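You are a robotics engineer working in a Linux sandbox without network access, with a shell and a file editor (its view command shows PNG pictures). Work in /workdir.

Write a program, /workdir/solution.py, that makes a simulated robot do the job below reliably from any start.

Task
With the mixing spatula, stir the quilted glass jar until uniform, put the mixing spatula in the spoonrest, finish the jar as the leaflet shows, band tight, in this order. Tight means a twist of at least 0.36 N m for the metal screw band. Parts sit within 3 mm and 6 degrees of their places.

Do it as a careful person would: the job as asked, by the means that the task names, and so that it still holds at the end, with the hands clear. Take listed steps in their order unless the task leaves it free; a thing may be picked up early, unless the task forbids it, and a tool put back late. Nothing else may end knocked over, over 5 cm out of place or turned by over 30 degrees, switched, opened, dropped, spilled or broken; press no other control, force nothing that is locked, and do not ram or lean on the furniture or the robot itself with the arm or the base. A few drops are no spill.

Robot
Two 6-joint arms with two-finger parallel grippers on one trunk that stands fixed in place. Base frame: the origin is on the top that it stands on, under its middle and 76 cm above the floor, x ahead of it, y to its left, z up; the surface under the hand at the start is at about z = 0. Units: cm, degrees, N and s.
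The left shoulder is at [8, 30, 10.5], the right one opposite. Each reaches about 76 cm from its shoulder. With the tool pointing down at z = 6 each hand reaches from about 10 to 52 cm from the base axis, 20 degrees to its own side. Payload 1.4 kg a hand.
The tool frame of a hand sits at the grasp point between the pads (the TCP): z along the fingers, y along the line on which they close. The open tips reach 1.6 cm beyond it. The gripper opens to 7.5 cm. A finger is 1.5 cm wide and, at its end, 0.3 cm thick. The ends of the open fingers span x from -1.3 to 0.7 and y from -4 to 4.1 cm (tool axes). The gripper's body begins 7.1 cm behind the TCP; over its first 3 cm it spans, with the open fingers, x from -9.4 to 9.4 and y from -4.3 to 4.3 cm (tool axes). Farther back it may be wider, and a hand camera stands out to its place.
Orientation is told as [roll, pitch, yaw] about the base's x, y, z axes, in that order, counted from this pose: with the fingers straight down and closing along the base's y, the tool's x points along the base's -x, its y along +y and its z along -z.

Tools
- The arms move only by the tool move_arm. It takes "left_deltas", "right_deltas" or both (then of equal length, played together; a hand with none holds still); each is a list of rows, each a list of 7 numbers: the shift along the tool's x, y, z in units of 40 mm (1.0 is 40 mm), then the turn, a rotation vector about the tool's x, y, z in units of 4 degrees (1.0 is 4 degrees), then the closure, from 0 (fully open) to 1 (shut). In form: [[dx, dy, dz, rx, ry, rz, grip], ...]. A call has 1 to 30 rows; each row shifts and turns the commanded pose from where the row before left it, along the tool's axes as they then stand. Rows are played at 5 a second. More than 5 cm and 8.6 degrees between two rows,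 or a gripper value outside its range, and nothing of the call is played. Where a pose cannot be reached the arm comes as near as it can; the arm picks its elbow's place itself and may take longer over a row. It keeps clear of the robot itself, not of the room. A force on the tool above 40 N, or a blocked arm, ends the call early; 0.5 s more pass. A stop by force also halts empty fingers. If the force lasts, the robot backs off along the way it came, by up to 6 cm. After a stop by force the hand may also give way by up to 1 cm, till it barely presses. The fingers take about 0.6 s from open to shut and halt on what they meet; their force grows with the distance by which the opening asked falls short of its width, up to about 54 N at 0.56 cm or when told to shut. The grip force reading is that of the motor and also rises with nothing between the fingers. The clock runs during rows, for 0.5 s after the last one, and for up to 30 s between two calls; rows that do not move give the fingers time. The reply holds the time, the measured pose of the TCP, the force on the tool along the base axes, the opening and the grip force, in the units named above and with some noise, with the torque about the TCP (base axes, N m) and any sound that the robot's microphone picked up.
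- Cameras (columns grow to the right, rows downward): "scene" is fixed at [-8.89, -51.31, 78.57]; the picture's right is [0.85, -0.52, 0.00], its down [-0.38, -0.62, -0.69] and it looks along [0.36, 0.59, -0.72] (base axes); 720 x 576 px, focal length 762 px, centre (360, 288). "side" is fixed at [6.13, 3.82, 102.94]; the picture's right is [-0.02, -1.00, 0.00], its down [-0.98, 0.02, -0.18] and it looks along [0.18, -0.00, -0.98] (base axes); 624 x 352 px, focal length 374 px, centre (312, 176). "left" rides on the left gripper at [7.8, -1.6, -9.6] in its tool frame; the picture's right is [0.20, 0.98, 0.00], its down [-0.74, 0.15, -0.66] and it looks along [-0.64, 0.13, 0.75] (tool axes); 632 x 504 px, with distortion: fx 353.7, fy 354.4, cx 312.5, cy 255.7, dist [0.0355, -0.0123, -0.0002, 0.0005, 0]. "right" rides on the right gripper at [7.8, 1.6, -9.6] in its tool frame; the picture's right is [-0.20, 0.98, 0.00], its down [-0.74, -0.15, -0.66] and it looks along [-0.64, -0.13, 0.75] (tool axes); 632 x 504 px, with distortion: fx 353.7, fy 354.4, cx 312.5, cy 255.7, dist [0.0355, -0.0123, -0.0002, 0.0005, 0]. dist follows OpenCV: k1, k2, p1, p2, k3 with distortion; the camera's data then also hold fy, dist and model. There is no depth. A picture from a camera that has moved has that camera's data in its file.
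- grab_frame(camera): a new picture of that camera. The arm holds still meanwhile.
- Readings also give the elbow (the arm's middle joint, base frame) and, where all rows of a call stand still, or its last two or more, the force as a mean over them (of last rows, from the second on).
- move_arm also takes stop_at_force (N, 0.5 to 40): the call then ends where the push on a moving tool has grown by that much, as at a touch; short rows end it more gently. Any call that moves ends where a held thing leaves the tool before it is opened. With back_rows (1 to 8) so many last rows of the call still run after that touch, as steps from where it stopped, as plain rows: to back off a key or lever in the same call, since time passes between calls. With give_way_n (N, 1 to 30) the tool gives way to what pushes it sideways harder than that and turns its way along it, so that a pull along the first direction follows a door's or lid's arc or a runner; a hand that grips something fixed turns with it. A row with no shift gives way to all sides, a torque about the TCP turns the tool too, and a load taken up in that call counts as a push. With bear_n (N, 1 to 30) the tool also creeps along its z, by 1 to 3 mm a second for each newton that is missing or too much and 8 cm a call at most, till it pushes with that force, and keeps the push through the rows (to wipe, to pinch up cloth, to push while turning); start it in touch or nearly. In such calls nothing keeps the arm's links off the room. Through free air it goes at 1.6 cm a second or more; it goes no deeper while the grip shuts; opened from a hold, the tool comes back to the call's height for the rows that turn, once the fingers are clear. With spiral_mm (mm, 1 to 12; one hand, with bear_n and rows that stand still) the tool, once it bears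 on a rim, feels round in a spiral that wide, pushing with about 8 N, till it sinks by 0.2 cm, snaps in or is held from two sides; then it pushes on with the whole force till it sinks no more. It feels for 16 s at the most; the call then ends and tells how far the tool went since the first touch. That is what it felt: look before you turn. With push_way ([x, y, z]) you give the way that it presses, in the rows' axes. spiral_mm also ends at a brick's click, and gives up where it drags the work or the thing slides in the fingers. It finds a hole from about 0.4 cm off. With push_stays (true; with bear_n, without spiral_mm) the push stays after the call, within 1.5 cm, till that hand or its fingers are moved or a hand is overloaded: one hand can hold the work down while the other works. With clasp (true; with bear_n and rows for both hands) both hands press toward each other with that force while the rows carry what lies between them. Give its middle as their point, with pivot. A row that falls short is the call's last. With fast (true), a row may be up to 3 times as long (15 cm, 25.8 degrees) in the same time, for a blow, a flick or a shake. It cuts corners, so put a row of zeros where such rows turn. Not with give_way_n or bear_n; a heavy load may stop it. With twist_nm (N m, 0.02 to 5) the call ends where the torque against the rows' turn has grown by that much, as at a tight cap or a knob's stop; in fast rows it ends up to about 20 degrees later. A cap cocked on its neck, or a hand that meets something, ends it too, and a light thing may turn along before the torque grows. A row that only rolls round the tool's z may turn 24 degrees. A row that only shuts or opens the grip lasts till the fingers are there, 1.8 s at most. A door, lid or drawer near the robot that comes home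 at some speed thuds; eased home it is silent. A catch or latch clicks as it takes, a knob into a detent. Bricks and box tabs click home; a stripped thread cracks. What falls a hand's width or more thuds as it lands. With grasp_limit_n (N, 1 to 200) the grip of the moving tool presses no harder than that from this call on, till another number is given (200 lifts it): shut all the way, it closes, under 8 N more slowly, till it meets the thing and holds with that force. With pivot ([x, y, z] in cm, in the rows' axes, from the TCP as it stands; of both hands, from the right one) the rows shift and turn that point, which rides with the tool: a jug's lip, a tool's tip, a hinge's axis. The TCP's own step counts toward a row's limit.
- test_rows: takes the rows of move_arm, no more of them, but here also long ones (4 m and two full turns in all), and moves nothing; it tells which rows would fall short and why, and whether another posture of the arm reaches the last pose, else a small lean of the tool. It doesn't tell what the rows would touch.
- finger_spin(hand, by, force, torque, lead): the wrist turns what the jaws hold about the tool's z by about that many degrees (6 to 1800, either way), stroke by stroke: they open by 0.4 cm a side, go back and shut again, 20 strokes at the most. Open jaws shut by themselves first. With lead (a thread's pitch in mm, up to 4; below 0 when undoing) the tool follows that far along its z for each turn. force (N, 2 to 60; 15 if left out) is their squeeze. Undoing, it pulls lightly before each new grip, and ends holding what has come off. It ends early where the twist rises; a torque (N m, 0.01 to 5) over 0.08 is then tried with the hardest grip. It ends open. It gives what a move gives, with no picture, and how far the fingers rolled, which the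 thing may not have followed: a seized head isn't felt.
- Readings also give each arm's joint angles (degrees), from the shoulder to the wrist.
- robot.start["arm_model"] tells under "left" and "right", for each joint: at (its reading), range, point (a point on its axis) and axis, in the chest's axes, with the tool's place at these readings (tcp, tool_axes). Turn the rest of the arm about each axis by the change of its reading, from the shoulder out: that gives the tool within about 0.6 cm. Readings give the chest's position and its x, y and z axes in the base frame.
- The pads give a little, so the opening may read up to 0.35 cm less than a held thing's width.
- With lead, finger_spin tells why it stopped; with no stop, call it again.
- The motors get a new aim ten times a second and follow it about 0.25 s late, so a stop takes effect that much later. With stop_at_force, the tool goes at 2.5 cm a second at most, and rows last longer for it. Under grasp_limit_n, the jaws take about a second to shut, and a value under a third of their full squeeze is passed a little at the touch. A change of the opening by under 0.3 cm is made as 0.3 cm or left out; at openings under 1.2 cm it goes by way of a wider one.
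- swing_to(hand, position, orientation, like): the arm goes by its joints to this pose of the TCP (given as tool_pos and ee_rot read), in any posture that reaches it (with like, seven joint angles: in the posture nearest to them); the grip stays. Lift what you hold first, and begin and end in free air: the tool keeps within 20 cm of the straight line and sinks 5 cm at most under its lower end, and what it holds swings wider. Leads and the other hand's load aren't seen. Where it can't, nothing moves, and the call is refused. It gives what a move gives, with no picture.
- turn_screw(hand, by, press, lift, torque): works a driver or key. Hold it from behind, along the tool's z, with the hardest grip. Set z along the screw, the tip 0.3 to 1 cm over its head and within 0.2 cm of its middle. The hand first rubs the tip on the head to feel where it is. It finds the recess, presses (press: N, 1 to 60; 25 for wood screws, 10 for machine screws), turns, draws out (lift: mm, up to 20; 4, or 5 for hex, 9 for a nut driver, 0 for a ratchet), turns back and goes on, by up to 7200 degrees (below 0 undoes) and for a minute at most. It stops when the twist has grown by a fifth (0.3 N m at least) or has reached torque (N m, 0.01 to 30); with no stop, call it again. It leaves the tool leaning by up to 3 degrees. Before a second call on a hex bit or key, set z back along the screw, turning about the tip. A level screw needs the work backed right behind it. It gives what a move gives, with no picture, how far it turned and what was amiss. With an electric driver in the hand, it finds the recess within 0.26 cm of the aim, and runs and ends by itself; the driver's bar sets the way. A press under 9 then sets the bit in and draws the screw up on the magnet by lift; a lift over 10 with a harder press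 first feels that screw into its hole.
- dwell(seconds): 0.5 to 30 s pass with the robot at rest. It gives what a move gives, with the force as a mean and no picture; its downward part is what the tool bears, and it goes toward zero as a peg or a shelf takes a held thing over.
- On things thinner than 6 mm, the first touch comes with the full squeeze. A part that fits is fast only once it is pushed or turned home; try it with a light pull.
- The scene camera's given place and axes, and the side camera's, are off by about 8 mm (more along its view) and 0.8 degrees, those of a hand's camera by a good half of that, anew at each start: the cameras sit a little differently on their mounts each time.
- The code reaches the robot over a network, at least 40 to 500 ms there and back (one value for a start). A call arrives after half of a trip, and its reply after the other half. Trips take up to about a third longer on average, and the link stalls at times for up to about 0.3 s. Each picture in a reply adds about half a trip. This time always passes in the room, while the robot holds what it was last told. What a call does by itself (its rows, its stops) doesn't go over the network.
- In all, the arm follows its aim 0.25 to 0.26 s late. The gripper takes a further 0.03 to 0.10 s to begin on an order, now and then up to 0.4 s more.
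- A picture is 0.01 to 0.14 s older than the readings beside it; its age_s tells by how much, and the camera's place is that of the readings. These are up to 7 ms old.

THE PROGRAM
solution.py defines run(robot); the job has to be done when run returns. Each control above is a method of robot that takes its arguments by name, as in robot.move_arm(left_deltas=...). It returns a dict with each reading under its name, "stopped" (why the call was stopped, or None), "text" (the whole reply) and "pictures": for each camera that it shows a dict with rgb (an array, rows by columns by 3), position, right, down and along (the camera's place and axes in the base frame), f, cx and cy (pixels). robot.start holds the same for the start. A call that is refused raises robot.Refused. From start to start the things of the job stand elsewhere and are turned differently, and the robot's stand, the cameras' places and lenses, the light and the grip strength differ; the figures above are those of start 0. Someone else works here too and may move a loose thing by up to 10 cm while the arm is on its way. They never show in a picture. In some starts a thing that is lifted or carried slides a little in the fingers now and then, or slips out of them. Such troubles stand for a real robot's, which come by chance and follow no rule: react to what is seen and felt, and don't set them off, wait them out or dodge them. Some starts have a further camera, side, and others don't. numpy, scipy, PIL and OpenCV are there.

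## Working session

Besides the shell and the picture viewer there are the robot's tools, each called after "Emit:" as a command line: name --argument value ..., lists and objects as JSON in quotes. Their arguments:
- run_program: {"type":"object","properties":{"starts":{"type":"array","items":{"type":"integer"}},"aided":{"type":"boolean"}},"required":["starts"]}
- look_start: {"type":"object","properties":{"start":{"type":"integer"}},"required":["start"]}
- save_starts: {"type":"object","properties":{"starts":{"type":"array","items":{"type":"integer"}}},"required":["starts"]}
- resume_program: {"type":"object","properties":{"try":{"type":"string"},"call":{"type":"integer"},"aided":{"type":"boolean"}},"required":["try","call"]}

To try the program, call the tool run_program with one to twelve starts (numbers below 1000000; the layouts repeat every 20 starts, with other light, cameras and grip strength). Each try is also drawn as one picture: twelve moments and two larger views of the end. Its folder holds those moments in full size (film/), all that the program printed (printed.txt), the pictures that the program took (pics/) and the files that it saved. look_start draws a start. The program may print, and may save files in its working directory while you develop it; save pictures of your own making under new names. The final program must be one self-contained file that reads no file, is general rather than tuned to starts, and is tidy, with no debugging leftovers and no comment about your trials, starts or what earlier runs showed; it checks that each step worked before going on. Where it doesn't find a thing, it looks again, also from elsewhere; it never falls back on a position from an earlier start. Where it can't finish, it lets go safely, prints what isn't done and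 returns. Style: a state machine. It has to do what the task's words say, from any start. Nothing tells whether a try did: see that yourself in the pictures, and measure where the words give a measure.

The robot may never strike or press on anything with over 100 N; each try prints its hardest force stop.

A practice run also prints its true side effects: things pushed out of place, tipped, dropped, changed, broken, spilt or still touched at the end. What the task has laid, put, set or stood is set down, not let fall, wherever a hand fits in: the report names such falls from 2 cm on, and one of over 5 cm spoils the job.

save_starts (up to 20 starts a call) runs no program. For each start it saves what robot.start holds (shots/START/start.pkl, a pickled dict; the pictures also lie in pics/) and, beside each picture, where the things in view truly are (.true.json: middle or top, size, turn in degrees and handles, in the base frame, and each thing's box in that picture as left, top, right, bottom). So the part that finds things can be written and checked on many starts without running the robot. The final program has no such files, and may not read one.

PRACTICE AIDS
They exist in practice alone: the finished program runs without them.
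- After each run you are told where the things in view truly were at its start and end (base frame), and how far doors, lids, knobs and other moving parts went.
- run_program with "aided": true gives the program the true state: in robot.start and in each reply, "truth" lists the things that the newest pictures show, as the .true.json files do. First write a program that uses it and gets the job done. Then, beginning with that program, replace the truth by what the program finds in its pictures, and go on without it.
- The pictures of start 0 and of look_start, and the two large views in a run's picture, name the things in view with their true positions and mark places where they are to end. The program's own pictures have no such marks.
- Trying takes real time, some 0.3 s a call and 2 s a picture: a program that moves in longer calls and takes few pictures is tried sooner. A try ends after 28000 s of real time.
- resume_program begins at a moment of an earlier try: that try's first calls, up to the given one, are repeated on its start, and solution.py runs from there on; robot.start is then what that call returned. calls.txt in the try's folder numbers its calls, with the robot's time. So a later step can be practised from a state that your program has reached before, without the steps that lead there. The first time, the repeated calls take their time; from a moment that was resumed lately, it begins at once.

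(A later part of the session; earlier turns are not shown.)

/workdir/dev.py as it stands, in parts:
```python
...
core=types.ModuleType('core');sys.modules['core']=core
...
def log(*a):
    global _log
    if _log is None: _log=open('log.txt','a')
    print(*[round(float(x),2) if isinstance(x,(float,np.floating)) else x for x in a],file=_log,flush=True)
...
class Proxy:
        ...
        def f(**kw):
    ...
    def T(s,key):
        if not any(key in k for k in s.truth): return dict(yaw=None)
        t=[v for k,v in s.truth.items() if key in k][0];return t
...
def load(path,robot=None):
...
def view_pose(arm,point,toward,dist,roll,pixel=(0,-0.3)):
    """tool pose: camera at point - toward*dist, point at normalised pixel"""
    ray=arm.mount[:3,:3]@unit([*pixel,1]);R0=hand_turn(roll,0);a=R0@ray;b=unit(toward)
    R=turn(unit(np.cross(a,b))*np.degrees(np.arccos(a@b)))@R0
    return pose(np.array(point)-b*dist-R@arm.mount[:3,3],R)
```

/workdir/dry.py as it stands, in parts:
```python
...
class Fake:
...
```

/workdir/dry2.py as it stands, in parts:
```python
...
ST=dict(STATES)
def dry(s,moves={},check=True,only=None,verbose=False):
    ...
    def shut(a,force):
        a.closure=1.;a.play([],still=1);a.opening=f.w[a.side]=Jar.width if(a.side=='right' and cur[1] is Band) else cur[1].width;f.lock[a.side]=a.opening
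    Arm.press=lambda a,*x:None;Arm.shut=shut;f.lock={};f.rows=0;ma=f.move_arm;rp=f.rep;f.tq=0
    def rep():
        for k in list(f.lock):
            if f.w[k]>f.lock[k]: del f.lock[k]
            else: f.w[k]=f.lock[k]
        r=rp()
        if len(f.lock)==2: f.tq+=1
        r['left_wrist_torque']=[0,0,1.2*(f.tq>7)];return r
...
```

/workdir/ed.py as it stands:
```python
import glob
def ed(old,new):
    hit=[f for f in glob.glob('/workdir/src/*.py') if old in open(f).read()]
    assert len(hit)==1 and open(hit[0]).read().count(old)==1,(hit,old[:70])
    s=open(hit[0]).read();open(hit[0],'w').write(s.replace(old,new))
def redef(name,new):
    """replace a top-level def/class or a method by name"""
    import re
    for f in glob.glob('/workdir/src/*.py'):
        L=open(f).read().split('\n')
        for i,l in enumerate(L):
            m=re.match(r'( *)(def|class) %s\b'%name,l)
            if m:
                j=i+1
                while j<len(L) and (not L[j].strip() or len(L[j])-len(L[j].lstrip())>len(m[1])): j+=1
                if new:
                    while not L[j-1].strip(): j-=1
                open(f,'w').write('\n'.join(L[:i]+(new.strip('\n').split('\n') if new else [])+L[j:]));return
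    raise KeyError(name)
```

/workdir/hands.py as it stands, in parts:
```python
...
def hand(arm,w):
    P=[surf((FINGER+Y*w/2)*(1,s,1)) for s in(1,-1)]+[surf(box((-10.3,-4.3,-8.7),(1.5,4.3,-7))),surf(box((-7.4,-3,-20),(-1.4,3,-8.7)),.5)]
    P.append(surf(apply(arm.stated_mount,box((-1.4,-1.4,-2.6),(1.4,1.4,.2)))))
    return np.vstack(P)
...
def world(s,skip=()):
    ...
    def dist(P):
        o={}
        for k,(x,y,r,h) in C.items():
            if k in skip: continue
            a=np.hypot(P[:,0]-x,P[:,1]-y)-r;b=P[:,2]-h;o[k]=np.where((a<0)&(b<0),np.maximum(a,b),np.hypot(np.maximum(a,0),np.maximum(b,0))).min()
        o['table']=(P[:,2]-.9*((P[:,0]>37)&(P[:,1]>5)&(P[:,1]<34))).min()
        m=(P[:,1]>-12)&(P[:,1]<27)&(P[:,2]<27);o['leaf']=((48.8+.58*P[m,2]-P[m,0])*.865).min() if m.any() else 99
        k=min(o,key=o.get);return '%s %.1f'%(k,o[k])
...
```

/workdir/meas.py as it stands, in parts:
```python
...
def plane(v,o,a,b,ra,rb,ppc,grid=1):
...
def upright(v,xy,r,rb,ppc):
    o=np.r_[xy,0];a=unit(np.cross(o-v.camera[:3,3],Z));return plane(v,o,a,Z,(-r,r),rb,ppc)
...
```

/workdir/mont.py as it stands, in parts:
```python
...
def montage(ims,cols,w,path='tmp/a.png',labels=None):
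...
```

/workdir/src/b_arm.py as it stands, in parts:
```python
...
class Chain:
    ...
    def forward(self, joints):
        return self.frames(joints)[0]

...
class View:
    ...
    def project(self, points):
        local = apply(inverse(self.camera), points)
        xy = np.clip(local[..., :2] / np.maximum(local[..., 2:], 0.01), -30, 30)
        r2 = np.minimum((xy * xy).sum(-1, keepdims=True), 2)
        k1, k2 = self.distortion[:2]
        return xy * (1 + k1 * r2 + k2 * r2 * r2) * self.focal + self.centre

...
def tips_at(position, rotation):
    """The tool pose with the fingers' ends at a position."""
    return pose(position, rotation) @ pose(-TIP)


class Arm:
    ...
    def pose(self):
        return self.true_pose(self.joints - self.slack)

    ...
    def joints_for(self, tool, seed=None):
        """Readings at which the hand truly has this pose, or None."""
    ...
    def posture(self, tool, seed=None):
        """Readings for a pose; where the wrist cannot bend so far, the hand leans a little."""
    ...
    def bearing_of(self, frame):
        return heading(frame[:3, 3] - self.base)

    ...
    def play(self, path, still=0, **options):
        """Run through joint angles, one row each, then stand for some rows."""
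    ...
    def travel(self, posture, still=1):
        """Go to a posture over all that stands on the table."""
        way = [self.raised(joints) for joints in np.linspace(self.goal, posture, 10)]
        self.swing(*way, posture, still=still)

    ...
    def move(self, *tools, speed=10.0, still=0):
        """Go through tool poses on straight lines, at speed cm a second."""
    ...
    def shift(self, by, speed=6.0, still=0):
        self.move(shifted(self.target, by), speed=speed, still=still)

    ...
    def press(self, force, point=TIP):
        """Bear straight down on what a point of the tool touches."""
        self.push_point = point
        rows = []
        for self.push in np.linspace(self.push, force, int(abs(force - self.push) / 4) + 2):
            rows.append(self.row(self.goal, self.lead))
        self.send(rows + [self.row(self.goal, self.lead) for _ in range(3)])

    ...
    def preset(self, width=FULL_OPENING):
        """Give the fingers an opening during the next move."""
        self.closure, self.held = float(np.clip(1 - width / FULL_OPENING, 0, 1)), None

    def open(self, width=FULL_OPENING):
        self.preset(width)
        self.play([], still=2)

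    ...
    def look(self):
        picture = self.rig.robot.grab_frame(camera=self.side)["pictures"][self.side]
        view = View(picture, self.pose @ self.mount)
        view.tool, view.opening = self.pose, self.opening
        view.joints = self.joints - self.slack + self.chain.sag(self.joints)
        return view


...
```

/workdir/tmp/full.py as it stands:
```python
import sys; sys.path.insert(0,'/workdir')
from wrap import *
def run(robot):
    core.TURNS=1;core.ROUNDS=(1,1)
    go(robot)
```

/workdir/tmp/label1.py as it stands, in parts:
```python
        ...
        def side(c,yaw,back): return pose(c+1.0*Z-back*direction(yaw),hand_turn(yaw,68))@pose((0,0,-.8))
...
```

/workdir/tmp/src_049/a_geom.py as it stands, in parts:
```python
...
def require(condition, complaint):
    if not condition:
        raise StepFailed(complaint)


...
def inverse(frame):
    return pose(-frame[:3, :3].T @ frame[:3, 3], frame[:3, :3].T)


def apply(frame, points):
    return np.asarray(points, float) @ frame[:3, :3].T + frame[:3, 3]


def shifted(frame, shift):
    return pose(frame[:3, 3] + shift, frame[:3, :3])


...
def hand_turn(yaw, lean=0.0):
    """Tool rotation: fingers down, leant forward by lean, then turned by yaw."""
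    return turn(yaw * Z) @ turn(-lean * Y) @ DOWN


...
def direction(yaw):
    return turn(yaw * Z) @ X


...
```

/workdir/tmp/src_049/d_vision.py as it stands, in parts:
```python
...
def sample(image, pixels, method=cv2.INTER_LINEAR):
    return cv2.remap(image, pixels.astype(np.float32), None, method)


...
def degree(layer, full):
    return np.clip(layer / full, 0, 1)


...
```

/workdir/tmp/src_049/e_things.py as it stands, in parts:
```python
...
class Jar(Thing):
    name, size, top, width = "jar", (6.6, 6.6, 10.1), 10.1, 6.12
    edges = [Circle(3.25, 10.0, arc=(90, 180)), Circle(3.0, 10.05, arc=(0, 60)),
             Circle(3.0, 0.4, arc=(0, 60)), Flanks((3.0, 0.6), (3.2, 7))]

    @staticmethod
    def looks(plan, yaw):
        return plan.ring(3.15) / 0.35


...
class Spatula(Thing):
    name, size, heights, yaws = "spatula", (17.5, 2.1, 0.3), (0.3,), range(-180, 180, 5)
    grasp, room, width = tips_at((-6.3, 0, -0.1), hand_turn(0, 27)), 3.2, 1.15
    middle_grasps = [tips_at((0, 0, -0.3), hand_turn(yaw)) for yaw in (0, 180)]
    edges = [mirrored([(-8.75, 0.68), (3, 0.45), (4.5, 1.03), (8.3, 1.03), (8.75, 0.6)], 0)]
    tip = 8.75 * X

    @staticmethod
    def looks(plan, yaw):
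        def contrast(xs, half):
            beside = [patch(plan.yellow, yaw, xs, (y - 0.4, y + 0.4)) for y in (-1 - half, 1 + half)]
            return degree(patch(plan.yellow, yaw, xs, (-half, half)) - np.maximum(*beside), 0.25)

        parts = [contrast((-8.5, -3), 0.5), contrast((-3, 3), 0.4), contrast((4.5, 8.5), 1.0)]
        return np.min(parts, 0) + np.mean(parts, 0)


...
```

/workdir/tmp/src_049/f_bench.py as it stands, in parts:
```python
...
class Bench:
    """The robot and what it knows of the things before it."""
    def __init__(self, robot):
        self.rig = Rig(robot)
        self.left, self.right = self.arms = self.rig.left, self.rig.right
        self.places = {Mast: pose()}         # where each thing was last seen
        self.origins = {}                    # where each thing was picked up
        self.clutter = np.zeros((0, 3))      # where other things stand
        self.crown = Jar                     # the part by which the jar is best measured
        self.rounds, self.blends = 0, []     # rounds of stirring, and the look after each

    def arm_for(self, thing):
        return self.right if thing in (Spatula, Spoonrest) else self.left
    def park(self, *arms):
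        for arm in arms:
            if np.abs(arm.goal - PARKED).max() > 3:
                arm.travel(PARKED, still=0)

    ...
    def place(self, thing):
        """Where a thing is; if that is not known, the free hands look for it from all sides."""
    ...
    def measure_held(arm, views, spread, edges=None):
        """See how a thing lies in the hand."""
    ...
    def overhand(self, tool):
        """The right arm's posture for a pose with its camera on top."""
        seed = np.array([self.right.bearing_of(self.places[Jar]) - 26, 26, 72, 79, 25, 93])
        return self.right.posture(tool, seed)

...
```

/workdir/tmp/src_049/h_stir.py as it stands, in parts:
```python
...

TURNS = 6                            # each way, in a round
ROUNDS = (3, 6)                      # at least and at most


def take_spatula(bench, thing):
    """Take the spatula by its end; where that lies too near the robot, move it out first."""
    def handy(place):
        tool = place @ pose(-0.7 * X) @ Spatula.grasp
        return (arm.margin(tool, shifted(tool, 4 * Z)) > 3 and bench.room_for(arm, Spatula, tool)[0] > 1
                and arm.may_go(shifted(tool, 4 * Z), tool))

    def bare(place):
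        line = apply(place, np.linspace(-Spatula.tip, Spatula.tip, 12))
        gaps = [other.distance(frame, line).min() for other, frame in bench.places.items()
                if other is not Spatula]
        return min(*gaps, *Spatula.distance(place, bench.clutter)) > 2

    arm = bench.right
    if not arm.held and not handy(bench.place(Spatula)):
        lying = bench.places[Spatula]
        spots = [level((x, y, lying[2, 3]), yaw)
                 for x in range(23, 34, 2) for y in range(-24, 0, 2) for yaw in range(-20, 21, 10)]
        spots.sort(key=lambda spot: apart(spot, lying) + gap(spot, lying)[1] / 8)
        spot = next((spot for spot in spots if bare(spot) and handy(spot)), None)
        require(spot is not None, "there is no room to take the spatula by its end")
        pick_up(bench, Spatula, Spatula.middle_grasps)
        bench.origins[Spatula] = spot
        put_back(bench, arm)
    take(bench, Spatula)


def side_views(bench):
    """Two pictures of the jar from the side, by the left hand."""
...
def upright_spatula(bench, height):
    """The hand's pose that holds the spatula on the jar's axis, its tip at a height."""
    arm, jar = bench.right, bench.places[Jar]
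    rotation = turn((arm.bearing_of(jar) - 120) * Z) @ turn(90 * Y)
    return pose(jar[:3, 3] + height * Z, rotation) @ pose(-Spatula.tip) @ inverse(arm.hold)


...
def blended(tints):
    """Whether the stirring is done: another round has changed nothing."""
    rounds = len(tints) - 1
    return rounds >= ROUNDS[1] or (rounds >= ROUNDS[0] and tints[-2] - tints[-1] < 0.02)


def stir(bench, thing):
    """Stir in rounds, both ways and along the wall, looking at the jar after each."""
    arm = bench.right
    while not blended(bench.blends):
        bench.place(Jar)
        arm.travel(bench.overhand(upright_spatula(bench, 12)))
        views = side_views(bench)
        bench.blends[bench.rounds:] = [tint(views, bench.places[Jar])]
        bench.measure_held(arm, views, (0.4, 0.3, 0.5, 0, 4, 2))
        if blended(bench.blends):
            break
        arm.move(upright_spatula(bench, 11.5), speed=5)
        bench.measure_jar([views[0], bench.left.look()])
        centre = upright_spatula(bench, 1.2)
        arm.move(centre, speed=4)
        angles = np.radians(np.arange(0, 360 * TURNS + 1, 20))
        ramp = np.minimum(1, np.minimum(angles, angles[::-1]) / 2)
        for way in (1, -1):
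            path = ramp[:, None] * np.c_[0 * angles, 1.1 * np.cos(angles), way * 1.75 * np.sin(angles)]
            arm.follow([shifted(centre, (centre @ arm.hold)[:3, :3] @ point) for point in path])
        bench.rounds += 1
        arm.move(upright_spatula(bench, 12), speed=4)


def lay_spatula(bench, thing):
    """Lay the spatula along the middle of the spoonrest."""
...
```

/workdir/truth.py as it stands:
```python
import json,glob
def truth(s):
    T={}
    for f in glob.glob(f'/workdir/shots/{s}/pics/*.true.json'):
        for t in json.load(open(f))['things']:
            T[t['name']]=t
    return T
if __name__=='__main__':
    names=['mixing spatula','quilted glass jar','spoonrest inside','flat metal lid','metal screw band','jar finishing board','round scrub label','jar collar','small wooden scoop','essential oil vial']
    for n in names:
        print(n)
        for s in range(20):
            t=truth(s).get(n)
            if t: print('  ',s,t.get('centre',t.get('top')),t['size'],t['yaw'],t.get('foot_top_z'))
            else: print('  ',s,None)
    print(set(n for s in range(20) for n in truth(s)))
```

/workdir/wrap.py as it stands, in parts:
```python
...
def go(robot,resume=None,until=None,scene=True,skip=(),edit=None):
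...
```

```bash
cd /workdir && cat > tmp/e2.py <<'E'
import sys; sys.path.insert(0,'/workdir')
from ed import *
ed("tips_at((-6.3, 0, -0.1), hand_turn(0, 27)), 3.2, 1.15","tips_at((-3, 0, -0.1), hand_turn(0, 27)), 3.2, 1.05")
ed('''TURNS = 6                            # each way, in a round
ROUNDS = (3, 6)                      # at least and at most
''','''SWIRLS = (4, -4, 4, -4)              # the turns of one round
ROUNDS = (3, 5)                      # at least and at most
SWEEP = (1.6, 2.3)                   # how far the blade swings edgewise and flat on
''')
ed('''"""Take the spatula by its end; where that lies too near the robot, move it out first."""''','''"""Take the spatula by its handle; where that lies too near the robot, move it out first."""''')
ed("there is no room to take the spatula by its end","there is no room to take the spatula by its handle")
redef('tint','''
def side_grip(centre, yaw, back=0.0):
    """The left hand's pose on the jar's neck or band, from the side."""
    return pose(centre - back * direction(yaw), hand_turn(yaw, 68)) @ pose(-0.8 * Z)


def side_yaw(bench):
    """The heading of the left hand in that grip; it leaves room for the right one."""
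    return bench.right.bearing_of(bench.place(Jar)) - 83


def hold_neck(bench):
    """Take the jar by its neck in the left hand, and press it on the table."""
    arm, yaw = bench.left, side_yaw(bench)
    neck = bench.places[Jar][:3, 3] + 9.3 * Z
    arm.move(side_grip(neck + Z, yaw, 7), side_grip(neck, yaw, 3))
    arm.move(side_grip(neck, yaw), speed=3)
    arm.shut(54)
    require(abs(arm.opening - Jar.neck) < 0.25, "the left hand missed the jar's neck")
    arm.press(8, 0.8 * Z)


def unrolled(view, yaw):
    """The near side of the jar in the left hand: a row is 0.25 mm, a column half a degree."""
    axis = apply(view.tool, 0.8 * Z)
    outward = np.array([-direction(yaw + angle) for angle in np.arange(-50, 50, 0.5)])
    points = axis + 2.75 * outward - np.arange(2, 8, 0.025)[:, None, None] * Z
    return sample(view.rgb, view.project(points))


def tint(view, yaw):
    """How brown the top of the jar's contents is."""
    red, _, blue = unrolled(view, yaw)[10:110].mean((0, 1))
    return np.log(red / blue)


def swirl(arm, turns):
    """Run the blade out to the jar's wall, round it and back; the wrist stays as it is."""
    angles = np.linspace(0, 2 * np.pi * abs(turns), 7 * abs(turns) + 1)
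    ramp = np.minimum(1, np.minimum(angles, angles[::-1]) / 3)
    path = ramp[:, None] * SWEEP * np.c_[np.cos(angles), np.sign(turns) * np.sin(angles)]
    path = path @ (arm.target @ arm.hold)[:3, 1:3].T
    levers = np.radians(arm.levers(arm.goal, apply(arm.hold, Spatula.tip)))[:3]
    arm.play(arm.goal + np.c_[path @ np.linalg.inv(levers), 0 * path])
''')
redef('stir','''
def stir(bench, thing):
    """Hold the jar and stir in rounds, both ways, looking at it and at the blade after each."""
    left, right = bench.arms
    yaw = side_yaw(bench)
    right.travel(bench.overhand(upright_spatula(bench, 12)))
    bench.measure_held(right, side_views(bench), (0.4, 0.3, 0.5, 0, 4, 2))
    hold_neck(bench)
    right.move(upright_spatula(bench, 11), speed=5, still=1)
    while True:
        view = left.look()
        bench.blends[bench.rounds:] = [tint(view, yaw)]
        if blended(bench.blends):
            break
        bench.measure_held(right, [view], (0.25, 0.05, 0.1, 0, 4, 0))
        right.move(upright_spatula(bench, 11), upright_spatula(bench, 1.5), speed=6)
        for turns in SWIRLS:
            swirl(right, turns)
        bench.rounds += 1
        right.move(upright_spatula(bench, 11), speed=6, still=1)
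    bench.face = yaw, unrolled(view, yaw)
    left.press(0, left.push_point)
    left.open()
    left.shift(-5 * direction(yaw))
''')
ed('''    name, size, top, width = "jar", (6.6, 6.6, 10.1), 10.1, 6.12
''','''    name, size, top, width, neck = "jar", (6.6, 6.6, 10.1), 10.1, 6.12, 6.53
''')
ed('''        self.rounds, self.blends = 0, []     # rounds of stirring, and the look after each
''','''        self.rounds, self.blends = 0, []     # rounds of stirring, and the look after each
        self.face = None                     # a side of the jar before it was closed
''')
E
python tmp/e2.py && sed -i 's/core.TURNS=1;/core.SWIRLS=(1,);/' dry2.py tmp/full.py && python - <<'E'
s=open('/workdir/dry2.py').read()
s=s.replace("Jar.width if(a.side=='right' and cur[1] is Band) else","Jar.width if(a.side=='right' and cur[1] is Band) else Jar.neck if cur[0]=='stir' else")
s=s.replace("if len(f.lock)==2: f.tq+=1","if len(f.lock)==2 and cur[1] is Band: f.tq+=1")
open('/workdir/dry2.py','w').write(s)
E
time python dry2.py 8 14 5
```

```text
8 {} t 436 calls 166 stir/hands 0.2@swirl:98; tighten band/hands -0.1@twist_band:88; take label/collar 0.0@hold_board:19; take collar/vial 0.6@pick_up:22
14 {} t 440 calls 167 stir/hands 0.2@swirl:98; tighten band/hands -0.1@twist_band:88; take label/collar 0.0@hold_board:19; take collar/vial 0.6@pick_up:22
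5 {} t 438 calls 166 stir/hands 0.2@swirl:98; tighten band/hands -0.1@twist_band:88; take label/collar 0.0@hold_board:19; take collar/vial 0.6@pick_up:22
real	0m29.302s
user	0m28.853s
sys	0m0.214s
```

```bash
cd /workdir && cat > stirlab.py <<'E'
from wrap import *
def which(robot):
    return min(range(20),key=lambda s:np.abs(np.array(pickle.load(open(f'/workdir/shots/{s}/start.pkl','rb'))['pictures']['scene']['position'])-robot.start['pictures']['scene']['position']).sum())
def tipT(R):
    t=R.T('spatula');j=R.T('quilted');return '%s t%s | jar %s y%s t%s'%(t.get('centre'),t.get('tilt'),j.get('centre'),j['yaw'],j.get('tilt'))
def inspect(bench):
    L,A=bench.arms;jar=bench.places[Jar];ims=[]
    bench.park(A)
    yaw=L.bearing_of(jar)
    for d in (25,-30):
        L.travel(L.posture(pose(jar[:3,3]+8*Z-7.5*direction(yaw+d),hand_turn(yaw+d,40))));ims.append(upright(L.look(),jar[:2,3],3.6,(-1,7.5),55))
    L.travel(L.posture(view_pose(L,jar[:3,3]+5*Z,-Z,20.5,60,(0,-.45))));ims.append(plane(L.look(),jar[:3,3]+5*Z,X,Y,(-3.6,3.6),(-3.6,3.6),55,0))
    montage(ims,4,396,'n.png')
    yaw=side_yaw(bench);neck=jar[:3,3]+9.3*Z
    L.travel(L.posture(side_grip(neck+6*Z,yaw,7)));L.move(side_grip(neck,yaw,4));L.move(side_grip(neck,yaw),speed=3);L.shut(54)
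    up=np.array([28,7,27.]);T=pose(up,hand_turn(-50,105))@pose(-.8*Z)
    L.move(side_grip(neck+6*Z,yaw),T,speed=8)
    down=T[:3,0]*np.sin(np.radians(68))+T[:3,2]*np.cos(np.radians(68));bot=up+8.6*down
    A.preset();G=pose((34,-5,12.5),hand_turn(112,82));A.travel(A.posture(shifted(G,7*Z)));A.move(G,still=1);v=A.look()
    a=T[:3,1];ims.append(plane(v,bot,a,np.cross(down,a),(-4,4),(-4,4),50,0));montage(ims,4,396,'n.png')
def main(robot,sweep,tip,pump=0,resume=None):
    ims=[];sw=core.swirl;us=core.upright_spatula;core.SWEEP=sweep;core.ROUNDS=(2,2)
    core.upright_spatula=lambda b,h:us(b,tip if h<2 else h)
    def swirl2(arm,turns):
        if pump:
            angles = np.linspace(0, 2 * np.pi * abs(turns), 7 * abs(turns) + 1)
            ramp = np.minimum(1, np.minimum(angles, angles[::-1]) / 3)
            path = ramp[:, None] * sweep * np.c_[np.cos(angles), np.sign(turns) * np.sin(angles)]
            path = path @ (arm.target @ arm.hold)[:3, 1:3].T+np.outer(pump*(1-np.cos(1.25*angles))/2,Z)
            levers = np.radians(arm.levers(arm.goal, apply(arm.hold, Spatula.tip)))[:3]
            arm.play(arm.goal + np.c_[path @ np.linalg.inv(levers), 0 * path])
        else: sw(arm,turns)
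        R=arm.rig.robot;L=arm.rig.left
        log('swirl',R.t,'tip',apply(arm.pose@arm.hold,Spatula.tip),tipT(R),arm.force.round(1),L.force.round(1),time.strftime('%T'))
        ims.append(L.look().rgb[:440,150:480][::-1,::-1]);montage(ims,4,330,'m.png')
    core.swirl=swirl2
    STATES['take the lid']=(lambda b,t:inspect(b),Lid,'lay the lid on')
    go(robot,resume,until='lay the lid on',scene=False)
E
cat > solution.py <<'E'
import sys; sys.path.insert(0,'/workdir')
from stirlab import *
def run(robot):
    s=which(robot);print(s)
    main(robot,*{1:((1.6,2.3),1.5),2:((2.0,2.8),1.3),3:((1.8,2.5),1.2,2.5)}[s])
E
cat > t.py <<'E'
import dry2,stirlab
from dry2 import *
ST['take the lid']=(lambda b,t:stirlab.inspect(b),Lid,'x')
dry(2,only=('spatula','stir','take the lid'),verbose=True)
E
python t.py; rm -f n.png
```

```text
!! take the lid the right hand cannot reach [34.  -5.  19.5]
2 {} t 121 calls 37 stir/hands 0.2@swirl:98 [31.  6. 10.] [ 55. -20. 153. -19. 115.  11.] [30.  4. 14.] [ 31.  23. 104.  43.  27. 102.]
take lid/jar 0.0@attempt:34 [31.  6. 10.] [ 55. -20. 153. -19. 115.  11.] [ 29. -30.  20.] [ -0. -20. 105.  70.  90.   0.]
```

```bash
cd /workdir && cat > t.py <<'E'
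from dry2 import *
from hands import world
b=Bench(Fake());L,A=b.arms;g,dist=world(2,('jar',));H=hand(A,7.5)[::15];HL=hand(L,6.5)[::15]
up=np.array([27,6,28.]);T=pose(up,hand_turn(-60,108))@pose(-.8*Z);print(L.joints_for(T).round())
down=T[:3,0]*np.sin(np.radians(68))+T[:3,2]*np.cos(np.radians(68));bot=up+8.6*down;print(bot,down)
O=cKDTree(np.vstack([apply(T,HL)]));r=np.random.default_rng(0);best=[]
for q in r.uniform((0,-60,60,-88,20,-110),(100,60,175,88,160,110),(150000,6)):
    t=A.chain.forward(q);c=t@A.mount;w=c[:3,3]-bot;d=np.linalg.norm(w);co=w@down/d
    if co<.85 or d>26 or c[2,3]<6: continue
    l=apply(inverse(c),bot)
    if l[2]<0 or abs(l[0]/l[2])>.5 or not -.5<l[1]/l[2]<-.1: continue
    P=apply(t,H);cl=min(O.query(P)[0].min(),np.linalg.norm(P-(up+4*down),axis=1).min()-6,float(dist(P).split()[1]))
    if cl>3: best.append((co,d,q.round(),t[:3,3].round(),c[:3,3].round(),cl))
for x in sorted(best,key=lambda x:-x[0])[:8]: print(x)
E
python t.py
```

```text
[ 35. -46. 160. -44.  66.   8.]
[29.76  1.21 21.41] [ 0.32 -0.56 -0.77]
(np.float64(0.8900545502501491), np.float64(19.767049206171034), array([ 16.,  -8., 162., -87.,  40.,  15.]), array([33., -8., 20.]), array([ 29., -15.,  10.]), np.float64(4.513001701352943))
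(np.float64(0.8899201015489969), np.float64(20.94230437528226), array([ 18., -16., 158., -65.,  33., -30.]), array([34., -8., 21.]), array([ 35., -17.,  13.]), np.float64(5.050456789979636))
(np.float64(0.8612046224702506), np.float64(25.148401973280972), array([ 17., -28., 173., -60.,  30., -23.]), array([27., -9., 15.]), array([ 27., -19.,   6.]), 3.5)
(np.float64(0.8607596342263548), np.float64(24.585986809829944), array([ 22., -37., 175., -33.,  35., -92.]), array([27., -9., 12.]), array([ 32., -21.,  11.]), 6.6)
```

```bash
cd /workdir && python - <<'E'
s=open('stirlab.py').read()
s=s.replace("up=np.array([28,7,27.]);T=pose(up,hand_turn(-50,105))","up=np.array([27,6,28.]);T=pose(up,hand_turn(-60,108))")
s=s.replace("G=pose((34,-5,12.5),hand_turn(112,82));A.travel(A.posture(shifted(G,7*Z)));A.move(G,still=1);","A.travel(np.array([18,-16,158,-65,33,-30.]));")
open('stirlab.py','w').write(s)
E
cat > t.py <<'E'
import dry2,stirlab
from dry2 import *
ST['take the lid']=(lambda b,t:stirlab.inspect(b),Lid,'x')
dry(2,only=('spatula','stir','take the lid'),verbose=True)
E
python t.py; rm -f n.png
```

```text
2 {} t 141 calls 41 stir/hands 0.2@swirl:98 [31.  6. 10.] [ 55. -20. 153. -19. 115.  11.] [30.  4. 14.] [ 31.  23. 104.  43.  27. 102.]
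take lid/jar 0.0@attempt:34 [31.  6. 10.] [ 55. -20. 153. -19. 115.  11.] [ 29. -30.  20.] [ -0. -20. 105.  70.  90.   0.]
```

Emit:
run_program --starts '[1,2,3]' --aided true

```text
start 1: the program ran to its end; ended at 328 s after 137 calls; force stops 0; side effects: scrub jar is still touched; picture: runs/054_start1/film.png
truly, at the start (base frame, cm): mixing spatula middle [25.9, -13.3, 0.3], turned -12.0 degrees; quilted glass jar middle [31.1, 5.1, 5.1], turned -90.0 degrees; spoonrest inside top [42.0, -7.5, 0.4], turned -90.0 degrees; flat metal lid middle [21.4, 16.1, 2.1], turned -90.0 degrees; round scrub label middle [43.2, 30.9, 3.9], turned -91.0 degrees; jar collar middle [41.8, 12.6, 1.7], turned -91.0 degrees; small wooden scoop middle [46.4, 24.5, 4.5], turned -91.0 degrees; essential oil vial middle [46.3, 19.0, 3.6], turned -91.0 degrees; metal screw band middle [28.5, 24.9, 0.8], turned -60.0 degrees; jar finishing board middle [42.7, 20.0, 2.0], turned -91.0 degrees; lid middle [33.5, 41.5, 7.5], turned -80.0 degrees; vanilla cap middle [26.0, 34.5, 9.8], turned -78.0 degrees; medium measuring spoon middle [30.9, -25.0, 0.6], turned 7.0 degrees; small measuring spoon middle [29.1, -29.9, 0.5], turned -2.0 degrees; lavender oil bottle middle [33.5, 41.5, 4.0], turned -80.0 degrees; vanilla extract bottle middle [26.0, 34.5, 5.1], turned -78.0 degrees
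truly, at the end (base frame, cm): mixing spatula middle [41.8, -7.5, 0.7], turned 90.0 degrees; quilted glass jar middle [29.3, 3.1, 22.3], turned -128.0 degrees; spoonrest inside top [42.0, -7.5, 0.4], turned -90.0 degrees; flat metal lid middle [21.4, 16.1, 2.1], turned -90.0 degrees; round scrub label middle [43.2, 30.9, 3.9], turned -91.0 degrees; jar collar middle [41.8, 12.6, 1.7], turned -91.0 degrees; small wooden scoop middle [46.4, 24.5, 4.5], turned -91.0 degrees; essential oil vial middle [46.3, 19.0, 3.6], turned -91.0 degrees; metal screw band middle [28.5, 24.9, 0.8], turned -60.0 degrees; large measuring spoon middle [31.5, -4.2, 0.9], turned 20.0 degrees; spoonrest middle [42.0, -7.5, 0.6], turned -90.0 degrees; medium measuring spoon middle [30.9, -25.0, 0.6], turned 7.0 degrees; wooden lid rest middle [21.4, 16.1, 1.0], turned -90.0 degrees; ramekin middle [51.5, -23.0, 2.3], turned -90.0 degrees; small measuring spoon middle [29.1, -29.9, 0.5], turned -2.0 degrees; jar leaflet middle [59.0, 8.0, 13.3], turned -90.0 degrees
truly, parts that move: kitchen scale tare button slides from 0 (shut) to 2 (open) mm: -0 at the start, -0 to -0 on the way, -0 at the end
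1
until 137

start 2: the program ran to its end; ended at 333 s after 136 calls; force stops 0; side effects: scrub jar is still touched; picture: runs/054_start2/film.png
truly, at the start (base frame, cm): mixing spatula middle [17.6, -14.3, 0.3], turned -10.0 degrees; quilted glass jar middle [31.1, 5.1, 5.1], turned -90.0 degrees; spoonrest inside top [42.0, -7.5, 0.4], turned -90.0 degrees; flat metal lid middle [20.5, 13.7, 2.1], turned -82.0 degrees; round scrub label middle [43.4, 30.4, 3.9], turned -90.0 degrees; jar collar middle [42.2, 12.1, 1.7], turned -90.0 degrees; small wooden scoop middle [46.6, 24.0, 4.5], turned -90.0 degrees; essential oil vial middle [46.6, 18.5, 3.6], turned -90.0 degrees; metal screw band middle [28.5, 24.9, 0.8], turned -60.0 degrees; jar finishing board middle [43.0, 19.5, 2.0], turned -90.0 degrees; lid middle [33.5, 41.5, 7.5], turned -80.0 degrees; vanilla cap middle [26.0, 34.5, 9.8], turned -78.0 degrees; medium measuring spoon middle [30.9, -25.0, 0.6], turned 7.0 degrees; small measuring spoon middle [29.1, -29.9, 0.5], turned -2.0 degrees; lavender oil bottle middle [33.5, 41.5, 4.0], turned -80.0 degrees; vanilla extract bottle middle [26.0, 34.5, 5.1], turned -78.0 degrees
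truly, at the end (base frame, cm): mixing spatula middle [41.9, -6.9, 0.8], turned 90.0 degrees; quilted glass jar middle [28.4, 3.6, 22.5], turned -126.0 degrees; spoonrest inside top [41.9, -7.4, 0.5], turned -90.0 degrees; flat metal lid middle [20.5, 13.7, 2.1], turned -82.0 degrees; round scrub label middle [43.4, 30.4, 3.9], turned -90.0 degrees; jar collar middle [42.2, 12.1, 1.7], turned -90.0 degrees; small wooden scoop middle [46.6, 24.0, 4.5], turned -90.0 degrees; essential oil vial middle [46.6, 18.5, 3.6], turned -90.0 degrees; metal screw band middle [28.5, 24.9, 0.8], turned -60.0 degrees; large measuring spoon middle [31.5, -4.2, 0.9], turned 20.0 degrees; spoonrest middle [41.9, -7.4, 0.7], turned -90.0 degrees; medium measuring spoon middle [30.9, -25.0, 0.6], turned 7.0 degrees; wooden lid rest middle [20.5, 13.7, 1.0], turned -82.0 degrees; ramekin middle [51.5, -23.0, 2.3], turned -90.0 degrees; small measuring spoon middle [29.1, -29.9, 0.5], turned -2.0 degrees; jar leaflet middle [59.1, 6.6, 13.3], turned -90.0 degrees
2
until 136

start 3: the program ran to its end; ended at 300 s after 137 calls; force stops 0; side effects: scrub jar is still touched; picture: runs/054_start3/film.png
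truly, at the start (base frame, cm): mixing spatula middle [28.2, -18.2, 0.3], turned 1.0 degrees; quilted glass jar middle [31.1, 5.1, 5.1], turned -90.0 degrees; spoonrest inside top [42.0, -7.5, 0.4], turned -90.0 degrees; flat metal lid middle [22.7, 14.5, 2.1], turned -71.0 degrees; round scrub label middle [43.4, 30.4, 3.9], turned -90.0 degrees; jar collar middle [42.2, 12.1, 1.7], turned -90.0 degrees; small wooden scoop middle [46.6, 24.0, 4.5], turned -90.0 degrees; essential oil vial middle [46.6, 18.5, 3.6], turned -90.0 degrees; metal screw band middle [28.5, 24.9, 0.8], turned -60.0 degrees; jar finishing board middle [43.0, 19.5, 2.0], turned -90.0 degrees; lid middle [33.5, 41.5, 7.5], turned -80.0 degrees; vanilla cap middle [26.0, 34.5, 9.8], turned -78.0 degrees; medium measuring spoon middle [30.9, -25.0, 0.6], turned 7.0 degrees; small measuring spoon middle [29.1, -29.9, 0.5], turned -2.0 degrees; lavender oil bottle middle [33.5, 41.5, 4.0], turned -80.0 degrees; vanilla extract bottle middle [26.0, 34.5, 5.1], turned -78.0 degrees
truly, at the end (base frame, cm): mixing spatula middle [41.9, -7.5, 0.7], turned 90.0 degrees; quilted glass jar middle [28.5, 4.4, 22.5], turned -126.0 degrees; spoonrest inside top [42.0, -7.5, 0.4], turned -90.0 degrees; flat metal lid middle [22.7, 14.5, 2.1], turned -71.0 degrees; round scrub label middle [43.4, 30.4, 3.9], turned -90.0 degrees; jar collar middle [42.2, 12.1, 1.7], turned -90.0 degrees; small wooden scoop middle [46.6, 24.0, 4.5], turned -90.0 degrees; essential oil vial middle [46.6, 18.5, 3.6], turned -90.0 degrees; metal screw band middle [28.5, 24.9, 0.8], turned -60.0 degrees; large measuring spoon middle [31.5, -4.2, 0.9], turned 20.0 degrees; spoonrest middle [42.0, -7.5, 0.6], turned -90.0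 degrees; wooden lid rest middle [22.7, 14.5, 1.0], turned -71.0 degrees; medium measuring spoon middle [30.9, -25.0, 0.6], turned 7.0 degrees; ramekin middle [51.5, -23.0, 2.3], turned -90.0 degrees; jar leaflet middle [59.6, 7.1, 13.3], turned -91.0 degrees; small measuring spoon middle [29.1, -29.9, 0.5], turned -2.0 degrees
truly, parts that move: kitchen scale tare button slides from 0 (shut) to 2 (open) mm: -0 at the start, -0 to -0 on the way, -0 at the end
3
until 137
```

```bash
cd /workdir; for s in 1 2 3; do grep -v '^#\|find' runs/054_start$s/log.txt | cut -c1-170 | sed -n '2,/take the lid/p'; echo; done; python - <<'E'
import cv2,numpy as np
ims=[cv2.imread(f'/workdir/runs/054_start{s}/n.png') for s in (1,2,3)]
cv2.imwrite('/workdir/tmp/a.png',np.vstack(ims))
E
```

```text
== take the spatula call 62 t 104.0 04:13:58
   fit 21 spatula  ['r66'] [ 24.74 -13.33   0.3 ] y-11 t0 q0.82 d0.32 T [25.9, -13.3, 0.3] 
   fit 22 spatula  ['r68'] [ 24.75 -13.23   0.22] y-11 t0 q0.59 d0.13 T [25.9, -13.3, 0.3] 
   land 72 [0.09 0.19 0.4 ]
   shut 73 1.08 [-0.4 -0.1  0.3]
== stir call 74 t 151.9 04:14:48
   fit 23 jar  ['l77', 'l79'] [29.64  5.31  0.16] y0 t0 q0.64 d0.34 T [31.1, 5.1, 5.1] 
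   fit 24 spatula _held ['l77', 'l79'] [29.75  5.09 20.72] y34 t90 q0.83 d0.32 T [31.0, 4.8, 20.6] 90
   shut 82 6.47 [-0.8  1.2  0.3]
   tint 85 0.29
   fit 25 spatula _held ['l85'] [29.64  5.23 19.44] y-72 t89 q0.82 d0.30 T [30.9, 4.9, 19.6] 90
swirl 187.8 tip [29.71  5.43  1.59] [31.0, 5.1, 10.4] t92 | jar [31.2, 5.1, 5.1] y-90.0 t0 [ 2.4  0.1 -0.1] [-2.1  3.   9.1] 04:17:03
swirl 194.8 tip [29.61  5.49  1.67] [31.1, 4.9, 10.6] t89 | jar [31.2, 5.1, 5.1] y-90.0 t0 [-0.5 -1.1  0.8] [-0.8 -1.   6.6] 04:18:20
swirl 201.7 tip [29.68  5.56  1.69] [31.1, 5.1, 10.6] t92 | jar [31.2, 5.0, 5.1] y-90.0 t0 [ 3.4  1.  -1.4] [-3.3  2.2  8. ] 04:19:37
swirl 208.7 tip [29.59  5.51  1.89] [31.1, 4.9, 10.9] t89 | jar [31.2, 5.0, 5.1] y-90.0 t0 [-0.9 -0.2  0. ] [-0.6 -0.3  5.1] 04:20:47
   tint 96 0.18
   fit 26 spatula _held ['l96'] [29.4   5.24 19.91] y-65 t87 q0.70 d0.14 T [30.7, 4.9, 20.0] 89
swirl 221.2 tip [29.68  5.57  1.67] [31.1, 5.1, 10.6] t93 | jar [31.2, 5.0, 5.1] y-90.0 t0 [0.9 0.2 0.1] [-2.4  2.   8.7] 04:22:17
swirl 228.3 tip [29.75  5.52  1.74] [31.3, 4.9, 10.7] t90 | jar [31.2, 5.0, 5.1] y-90.0 t0 [-2.1  0.  -0.4] [-0.2  1.   6.8] 04:23:34
swirl 235.2 tip [29.63  5.57  1.7 ] [31.1, 5.1, 10.6] t92 | jar [31.2, 5.0, 5.1] y-90.0 t0 [ 2.2  0.5 -0.5] [-2.4  1.8  8.5] 04:24:39
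swirl 242.3 tip [29.63  5.5   1.75] [31.2, 4.8, 10.7] t89 | jar [31.2, 5.0, 5.1] y-90.0 t0 [ 0.4  0.5 -0.1] [-0.8  0.2  6.2] 04:25:37
   tint 107 0.18
== lay the spatula in the spoonrest call 110 t 250.8 04:26:05
   fit 27 spoonrest  ['r115'] [40.68 -7.03 -0.24] y90 t0 q0.92 d0.19 T [42.0, -7.5, 0.4] 
   fit 28 spatula _held ['r115'] [40.65 -7.43  6.36] y88 t0 q0.67 d0.21 T [41.6, -7.8, 6.9] 2
   land 117 [-0.04  0.01  0.08]
      ~ 119 spatula [41.8 -7.5  0.7] y90 t0
   fit 29 spatula  ['r121'] [40.37 -6.31  1.03] y90 t0 q0.65 d1.00 T [41.8, -7.5, 0.7] 
== take the lid call 121 t 277.5 04:26:52

== take the spatula call 62 t 105.2 04:14:01
   fit 21 spatula  ['r66'] [ 17.17 -14.66   0.1 ] y-10 t0 q0.78 d0.39 T [17.6, -14.3, 0.3] 
   fit 22 spatula  ['r68'] [ 17.21 -14.67   0.05] y-10 t0 q0.67 d0.07 T [17.6, -14.3, 0.3] 
   land 71 [-0.01  0.24  0.37]
   shut 72 1.1 [ 0.2 -1.8  2.7]
== stir call 73 t 153.7 04:14:50
   fit 23 jar  ['l76', 'l78'] [30.59  4.83 -0.16] y0 t0 q0.59 d0.15 T [31.1, 5.1, 5.1] 
   fit 24 spatula _held ['l76', 'l78'] [30.58  4.65 20.58] y36 t90 q0.78 d0.32 T [31.0, 4.8, 20.8] 90
   shut 81 6.5 [-0.8  0.6 -0.1]
   tint 84 0.23
   fit 25 spatula _held ['l84'] [30.8   4.82 19.17] y75 t90 q0.80 d0.38 T [31.2, 4.9, 19.8] 90
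swirl 190.7 tip [30.89  4.72  0.74] [31.1, 5.2, 10.0] t92 | jar [31.1, 5.0, 5.1] y-90.0 t1 [1.6 1.4 0.6] [-2.9  2.6  8.9] 04:17:06
swirl 197.7 tip [30.7   4.84  0.97] [31.3, 4.8, 10.3] t88 | jar [31.2, 5.0, 5.1] y-90.0 t1 [-0.4 -0.8 -0.7] [-0.3 -0.1  7.3] 04:18:27
swirl 204.7 tip [30.78  4.84  0.92] [31.2, 5.1, 10.2] t92 | jar [31.2, 5.0, 5.1] y-90.0 t1 [ 1.  -0.4 -0.2] [-1.9  1.9  7.9] 04:19:47
swirl 211.7 tip [30.67  4.64  0.78] [31.2, 4.8, 10.1] t90 | jar [31.2, 5.0, 5.1] y-90.0 t1 [-0.7 -0.6  1.5] [-0.3  0.2  6.4] 04:20:59
   tint 95 0.16
   fit 26 spatula _held ['l95'] [30.49  4.75 19.27] y-60 t89 q0.83 d0.03 T [30.9, 4.9, 19.8] 90
swirl 224.8 tip [30.66  4.78  0.8 ] [31.1, 5.0, 10.1] t92 | jar [31.2, 5.0, 5.1] y-90.0 t0 [2.  1.  0.4] [-2.   2.3  9.1] 04:22:38
swirl 231.8 tip [30.68  4.89  1.01] [31.3, 4.8, 10.4] t88 | jar [31.2, 5.0, 5.1] y-90.0 t0 [ 0.1 -1.  -1.2] [-0.3  0.4  6.8] 04:23:52
swirl 238.8 tip [30.67  4.86  0.84] [31.1, 5.1, 10.2] t92 | jar [31.2, 5.0, 5.1] y-90.0 t0 [ 1.7  0.5 -0.4] [-2.8  3.4  9. ] 04:24:55
swirl 245.9 tip [30.57  4.87  1.25] [31.2, 4.8, 10.7] t89 | jar [31.2, 5.0, 5.1] y-90.0 t0 [-0.1 -1.1  0.2] [-1.   0.2  6.4] 04:25:54
   tint 106 0.13
== lay the spatula in the spoonrest call 109 t 254.8 04:26:23
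   fit 27 spoonrest  ['r114'] [41.52 -7.4  -0.4 ] y89 t0 q0.90 d0.45 T [42.0, -7.5, 0.4] 
   fit 28 spatula _held ['r114'] [41.28 -8.33  5.9 ] y89 t2 q0.65 d0.36 T [41.6, -8.1, 6.4] 1
   land 116 [0.04 0.01 0.25]
      ~ 118 spatula [41.8 -7.2  0.7] y90 t0
   fit 29 spatula  ['r120'] [41.19 -7.18  0.91] y90 t0 q0.67 d0.77 T [41.8, -7.2, 0.8] 1
== take the lid call 120 t 281.9 04:27:13

== take the spatula call 62 t 90.1 04:13:45
   fit 21 spatula  ['r66'] [ 27.25 -19.28   0.06] y0 t0 q0.76 d0.35 T [28.2, -18.2, 0.3] 
   fit 22 spatula  ['r68'] [ 27.23 -19.25   0.07] y0 t0 q0.65 d0.04 T [28.2, -18.2, 0.3] 
   land 71 [0.12 0.09 0.37]
   shut 72 1.08 [0.1 0.2 1.7]
== stir call 73 t 134.3 04:14:30
   fit 23 jar  ['l76', 'l78'] [30.56  4.28 -0.38] y0 t0 q0.60 d0.13 T [31.1, 5.1, 5.1] 
   fit 24 spatula _held ['l76', 'l78'] [30.57  4.4  20.63] y36 t90 q0.82 d0.32 T [31.0, 5.0, 20.8] 91
   shut 81 6.48 [-1.3  0.9  0.1]
   tint 84 0.37
   fit 25 spatula _held ['l84'] [30.64  4.16 19.38] y-27 t90 q0.84 d0.03 T [31.0, 4.9, 19.6] 90
swirl 169.1 tip [30.7   4.42  0.8 ] [31.1, 5.2, 9.8] t94 | jar [31.1, 5.1, 5.1] y-90.0 t0 [-1.7  0.7  0. ] [-3.7  1.8  8.7] 04:16:50
swirl 175.6 tip [30.67  4.17  0.85] [31.3, 4.7, 9.8] t89 | jar [31.1, 5.1, 5.1] y-90.0 t0 [-0.2 -1.2 -0.1] [-1.6  0.2  5.9] 04:18:04
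swirl 182.1 tip [30.82  4.42  0.91] [31.2, 5.2, 9.9] t92 | jar [31.1, 5.1, 5.1] y-90.0 t0 [1.4 0.6 0.8] [-2.8  3.   8.7] 04:19:23
swirl 188.6 tip [30.77  4.27  0.86] [31.4, 4.8, 9.9] t89 | jar [31.1, 5.1, 5.1] y-90.0 t0 [-2.1 -1.2 -0.2] [-0.6 -0.1  5.7] 04:20:31
   tint 95 0.31
   fit 26 spatula _held ['l95'] [30.41  4.15 18.8 ] y-78 t88 q0.77 d0.18 T [30.9, 4.8, 19.1] 89
swirl 200.4 tip [30.73  4.49  1.03] [31.1, 5.1, 10.3] t92 | jar [31.1, 5.1, 5.1] y-90.0 t0 [-1.6  0.1  0.1] [-2.9  3.8  8.9] 04:22:01
swirl 207.0 tip [30.58  4.46  1.06] [31.4, 4.6, 10.2] t89 | jar [31.1, 5.1, 5.1] y-90.0 t0 [-1.7 -0.4 -0.1] [-0.2 -1.1  6.2] 04:23:12
swirl 213.5 tip [30.77  4.59  1.15] [31.2, 5.1, 10.3] t92 | jar [31.1, 5.1, 5.1] y-90.0 t0 [-0.1  0.2 -0.1] [-2.3  1.5  8.3] 04:24:21
swirl 220.0 tip [30.63  4.42  1.08] [31.3, 4.7, 10.2] t89 | jar [31.1, 5.1, 5.1] y-90.0 t0 [-0.9 -0.5  0.6] [-1.2 -1.1  6.1] 04:25:18
   tint 106 0.32
== lay the spatula in the spoonrest call 109 t 227.6 04:25:47
   fit 27 spoonrest  ['r114'] [41.06 -8.79 -0.37] y89 t0 q0.89 d0.21 T [42.0, -7.5, 0.4] 
   fit 28 spatula _held ['r114'] [41.2  -8.98  5.98] y87 t1 q0.69 d0.37 T [41.9, -7.6, 6.7] 1
   land 117 [0.07 0.01 0.28]
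      ~ 119 spatula [41.9 -7.5  0.7] y90 t0
   fit 29 spatula  ['r121'] [40.92 -8.45  0.87] y89 t0 q0.64 d0.70 T [41.9, -7.5, 0.7] 
== take the lid call 121 t 253.5 04:26:38
```

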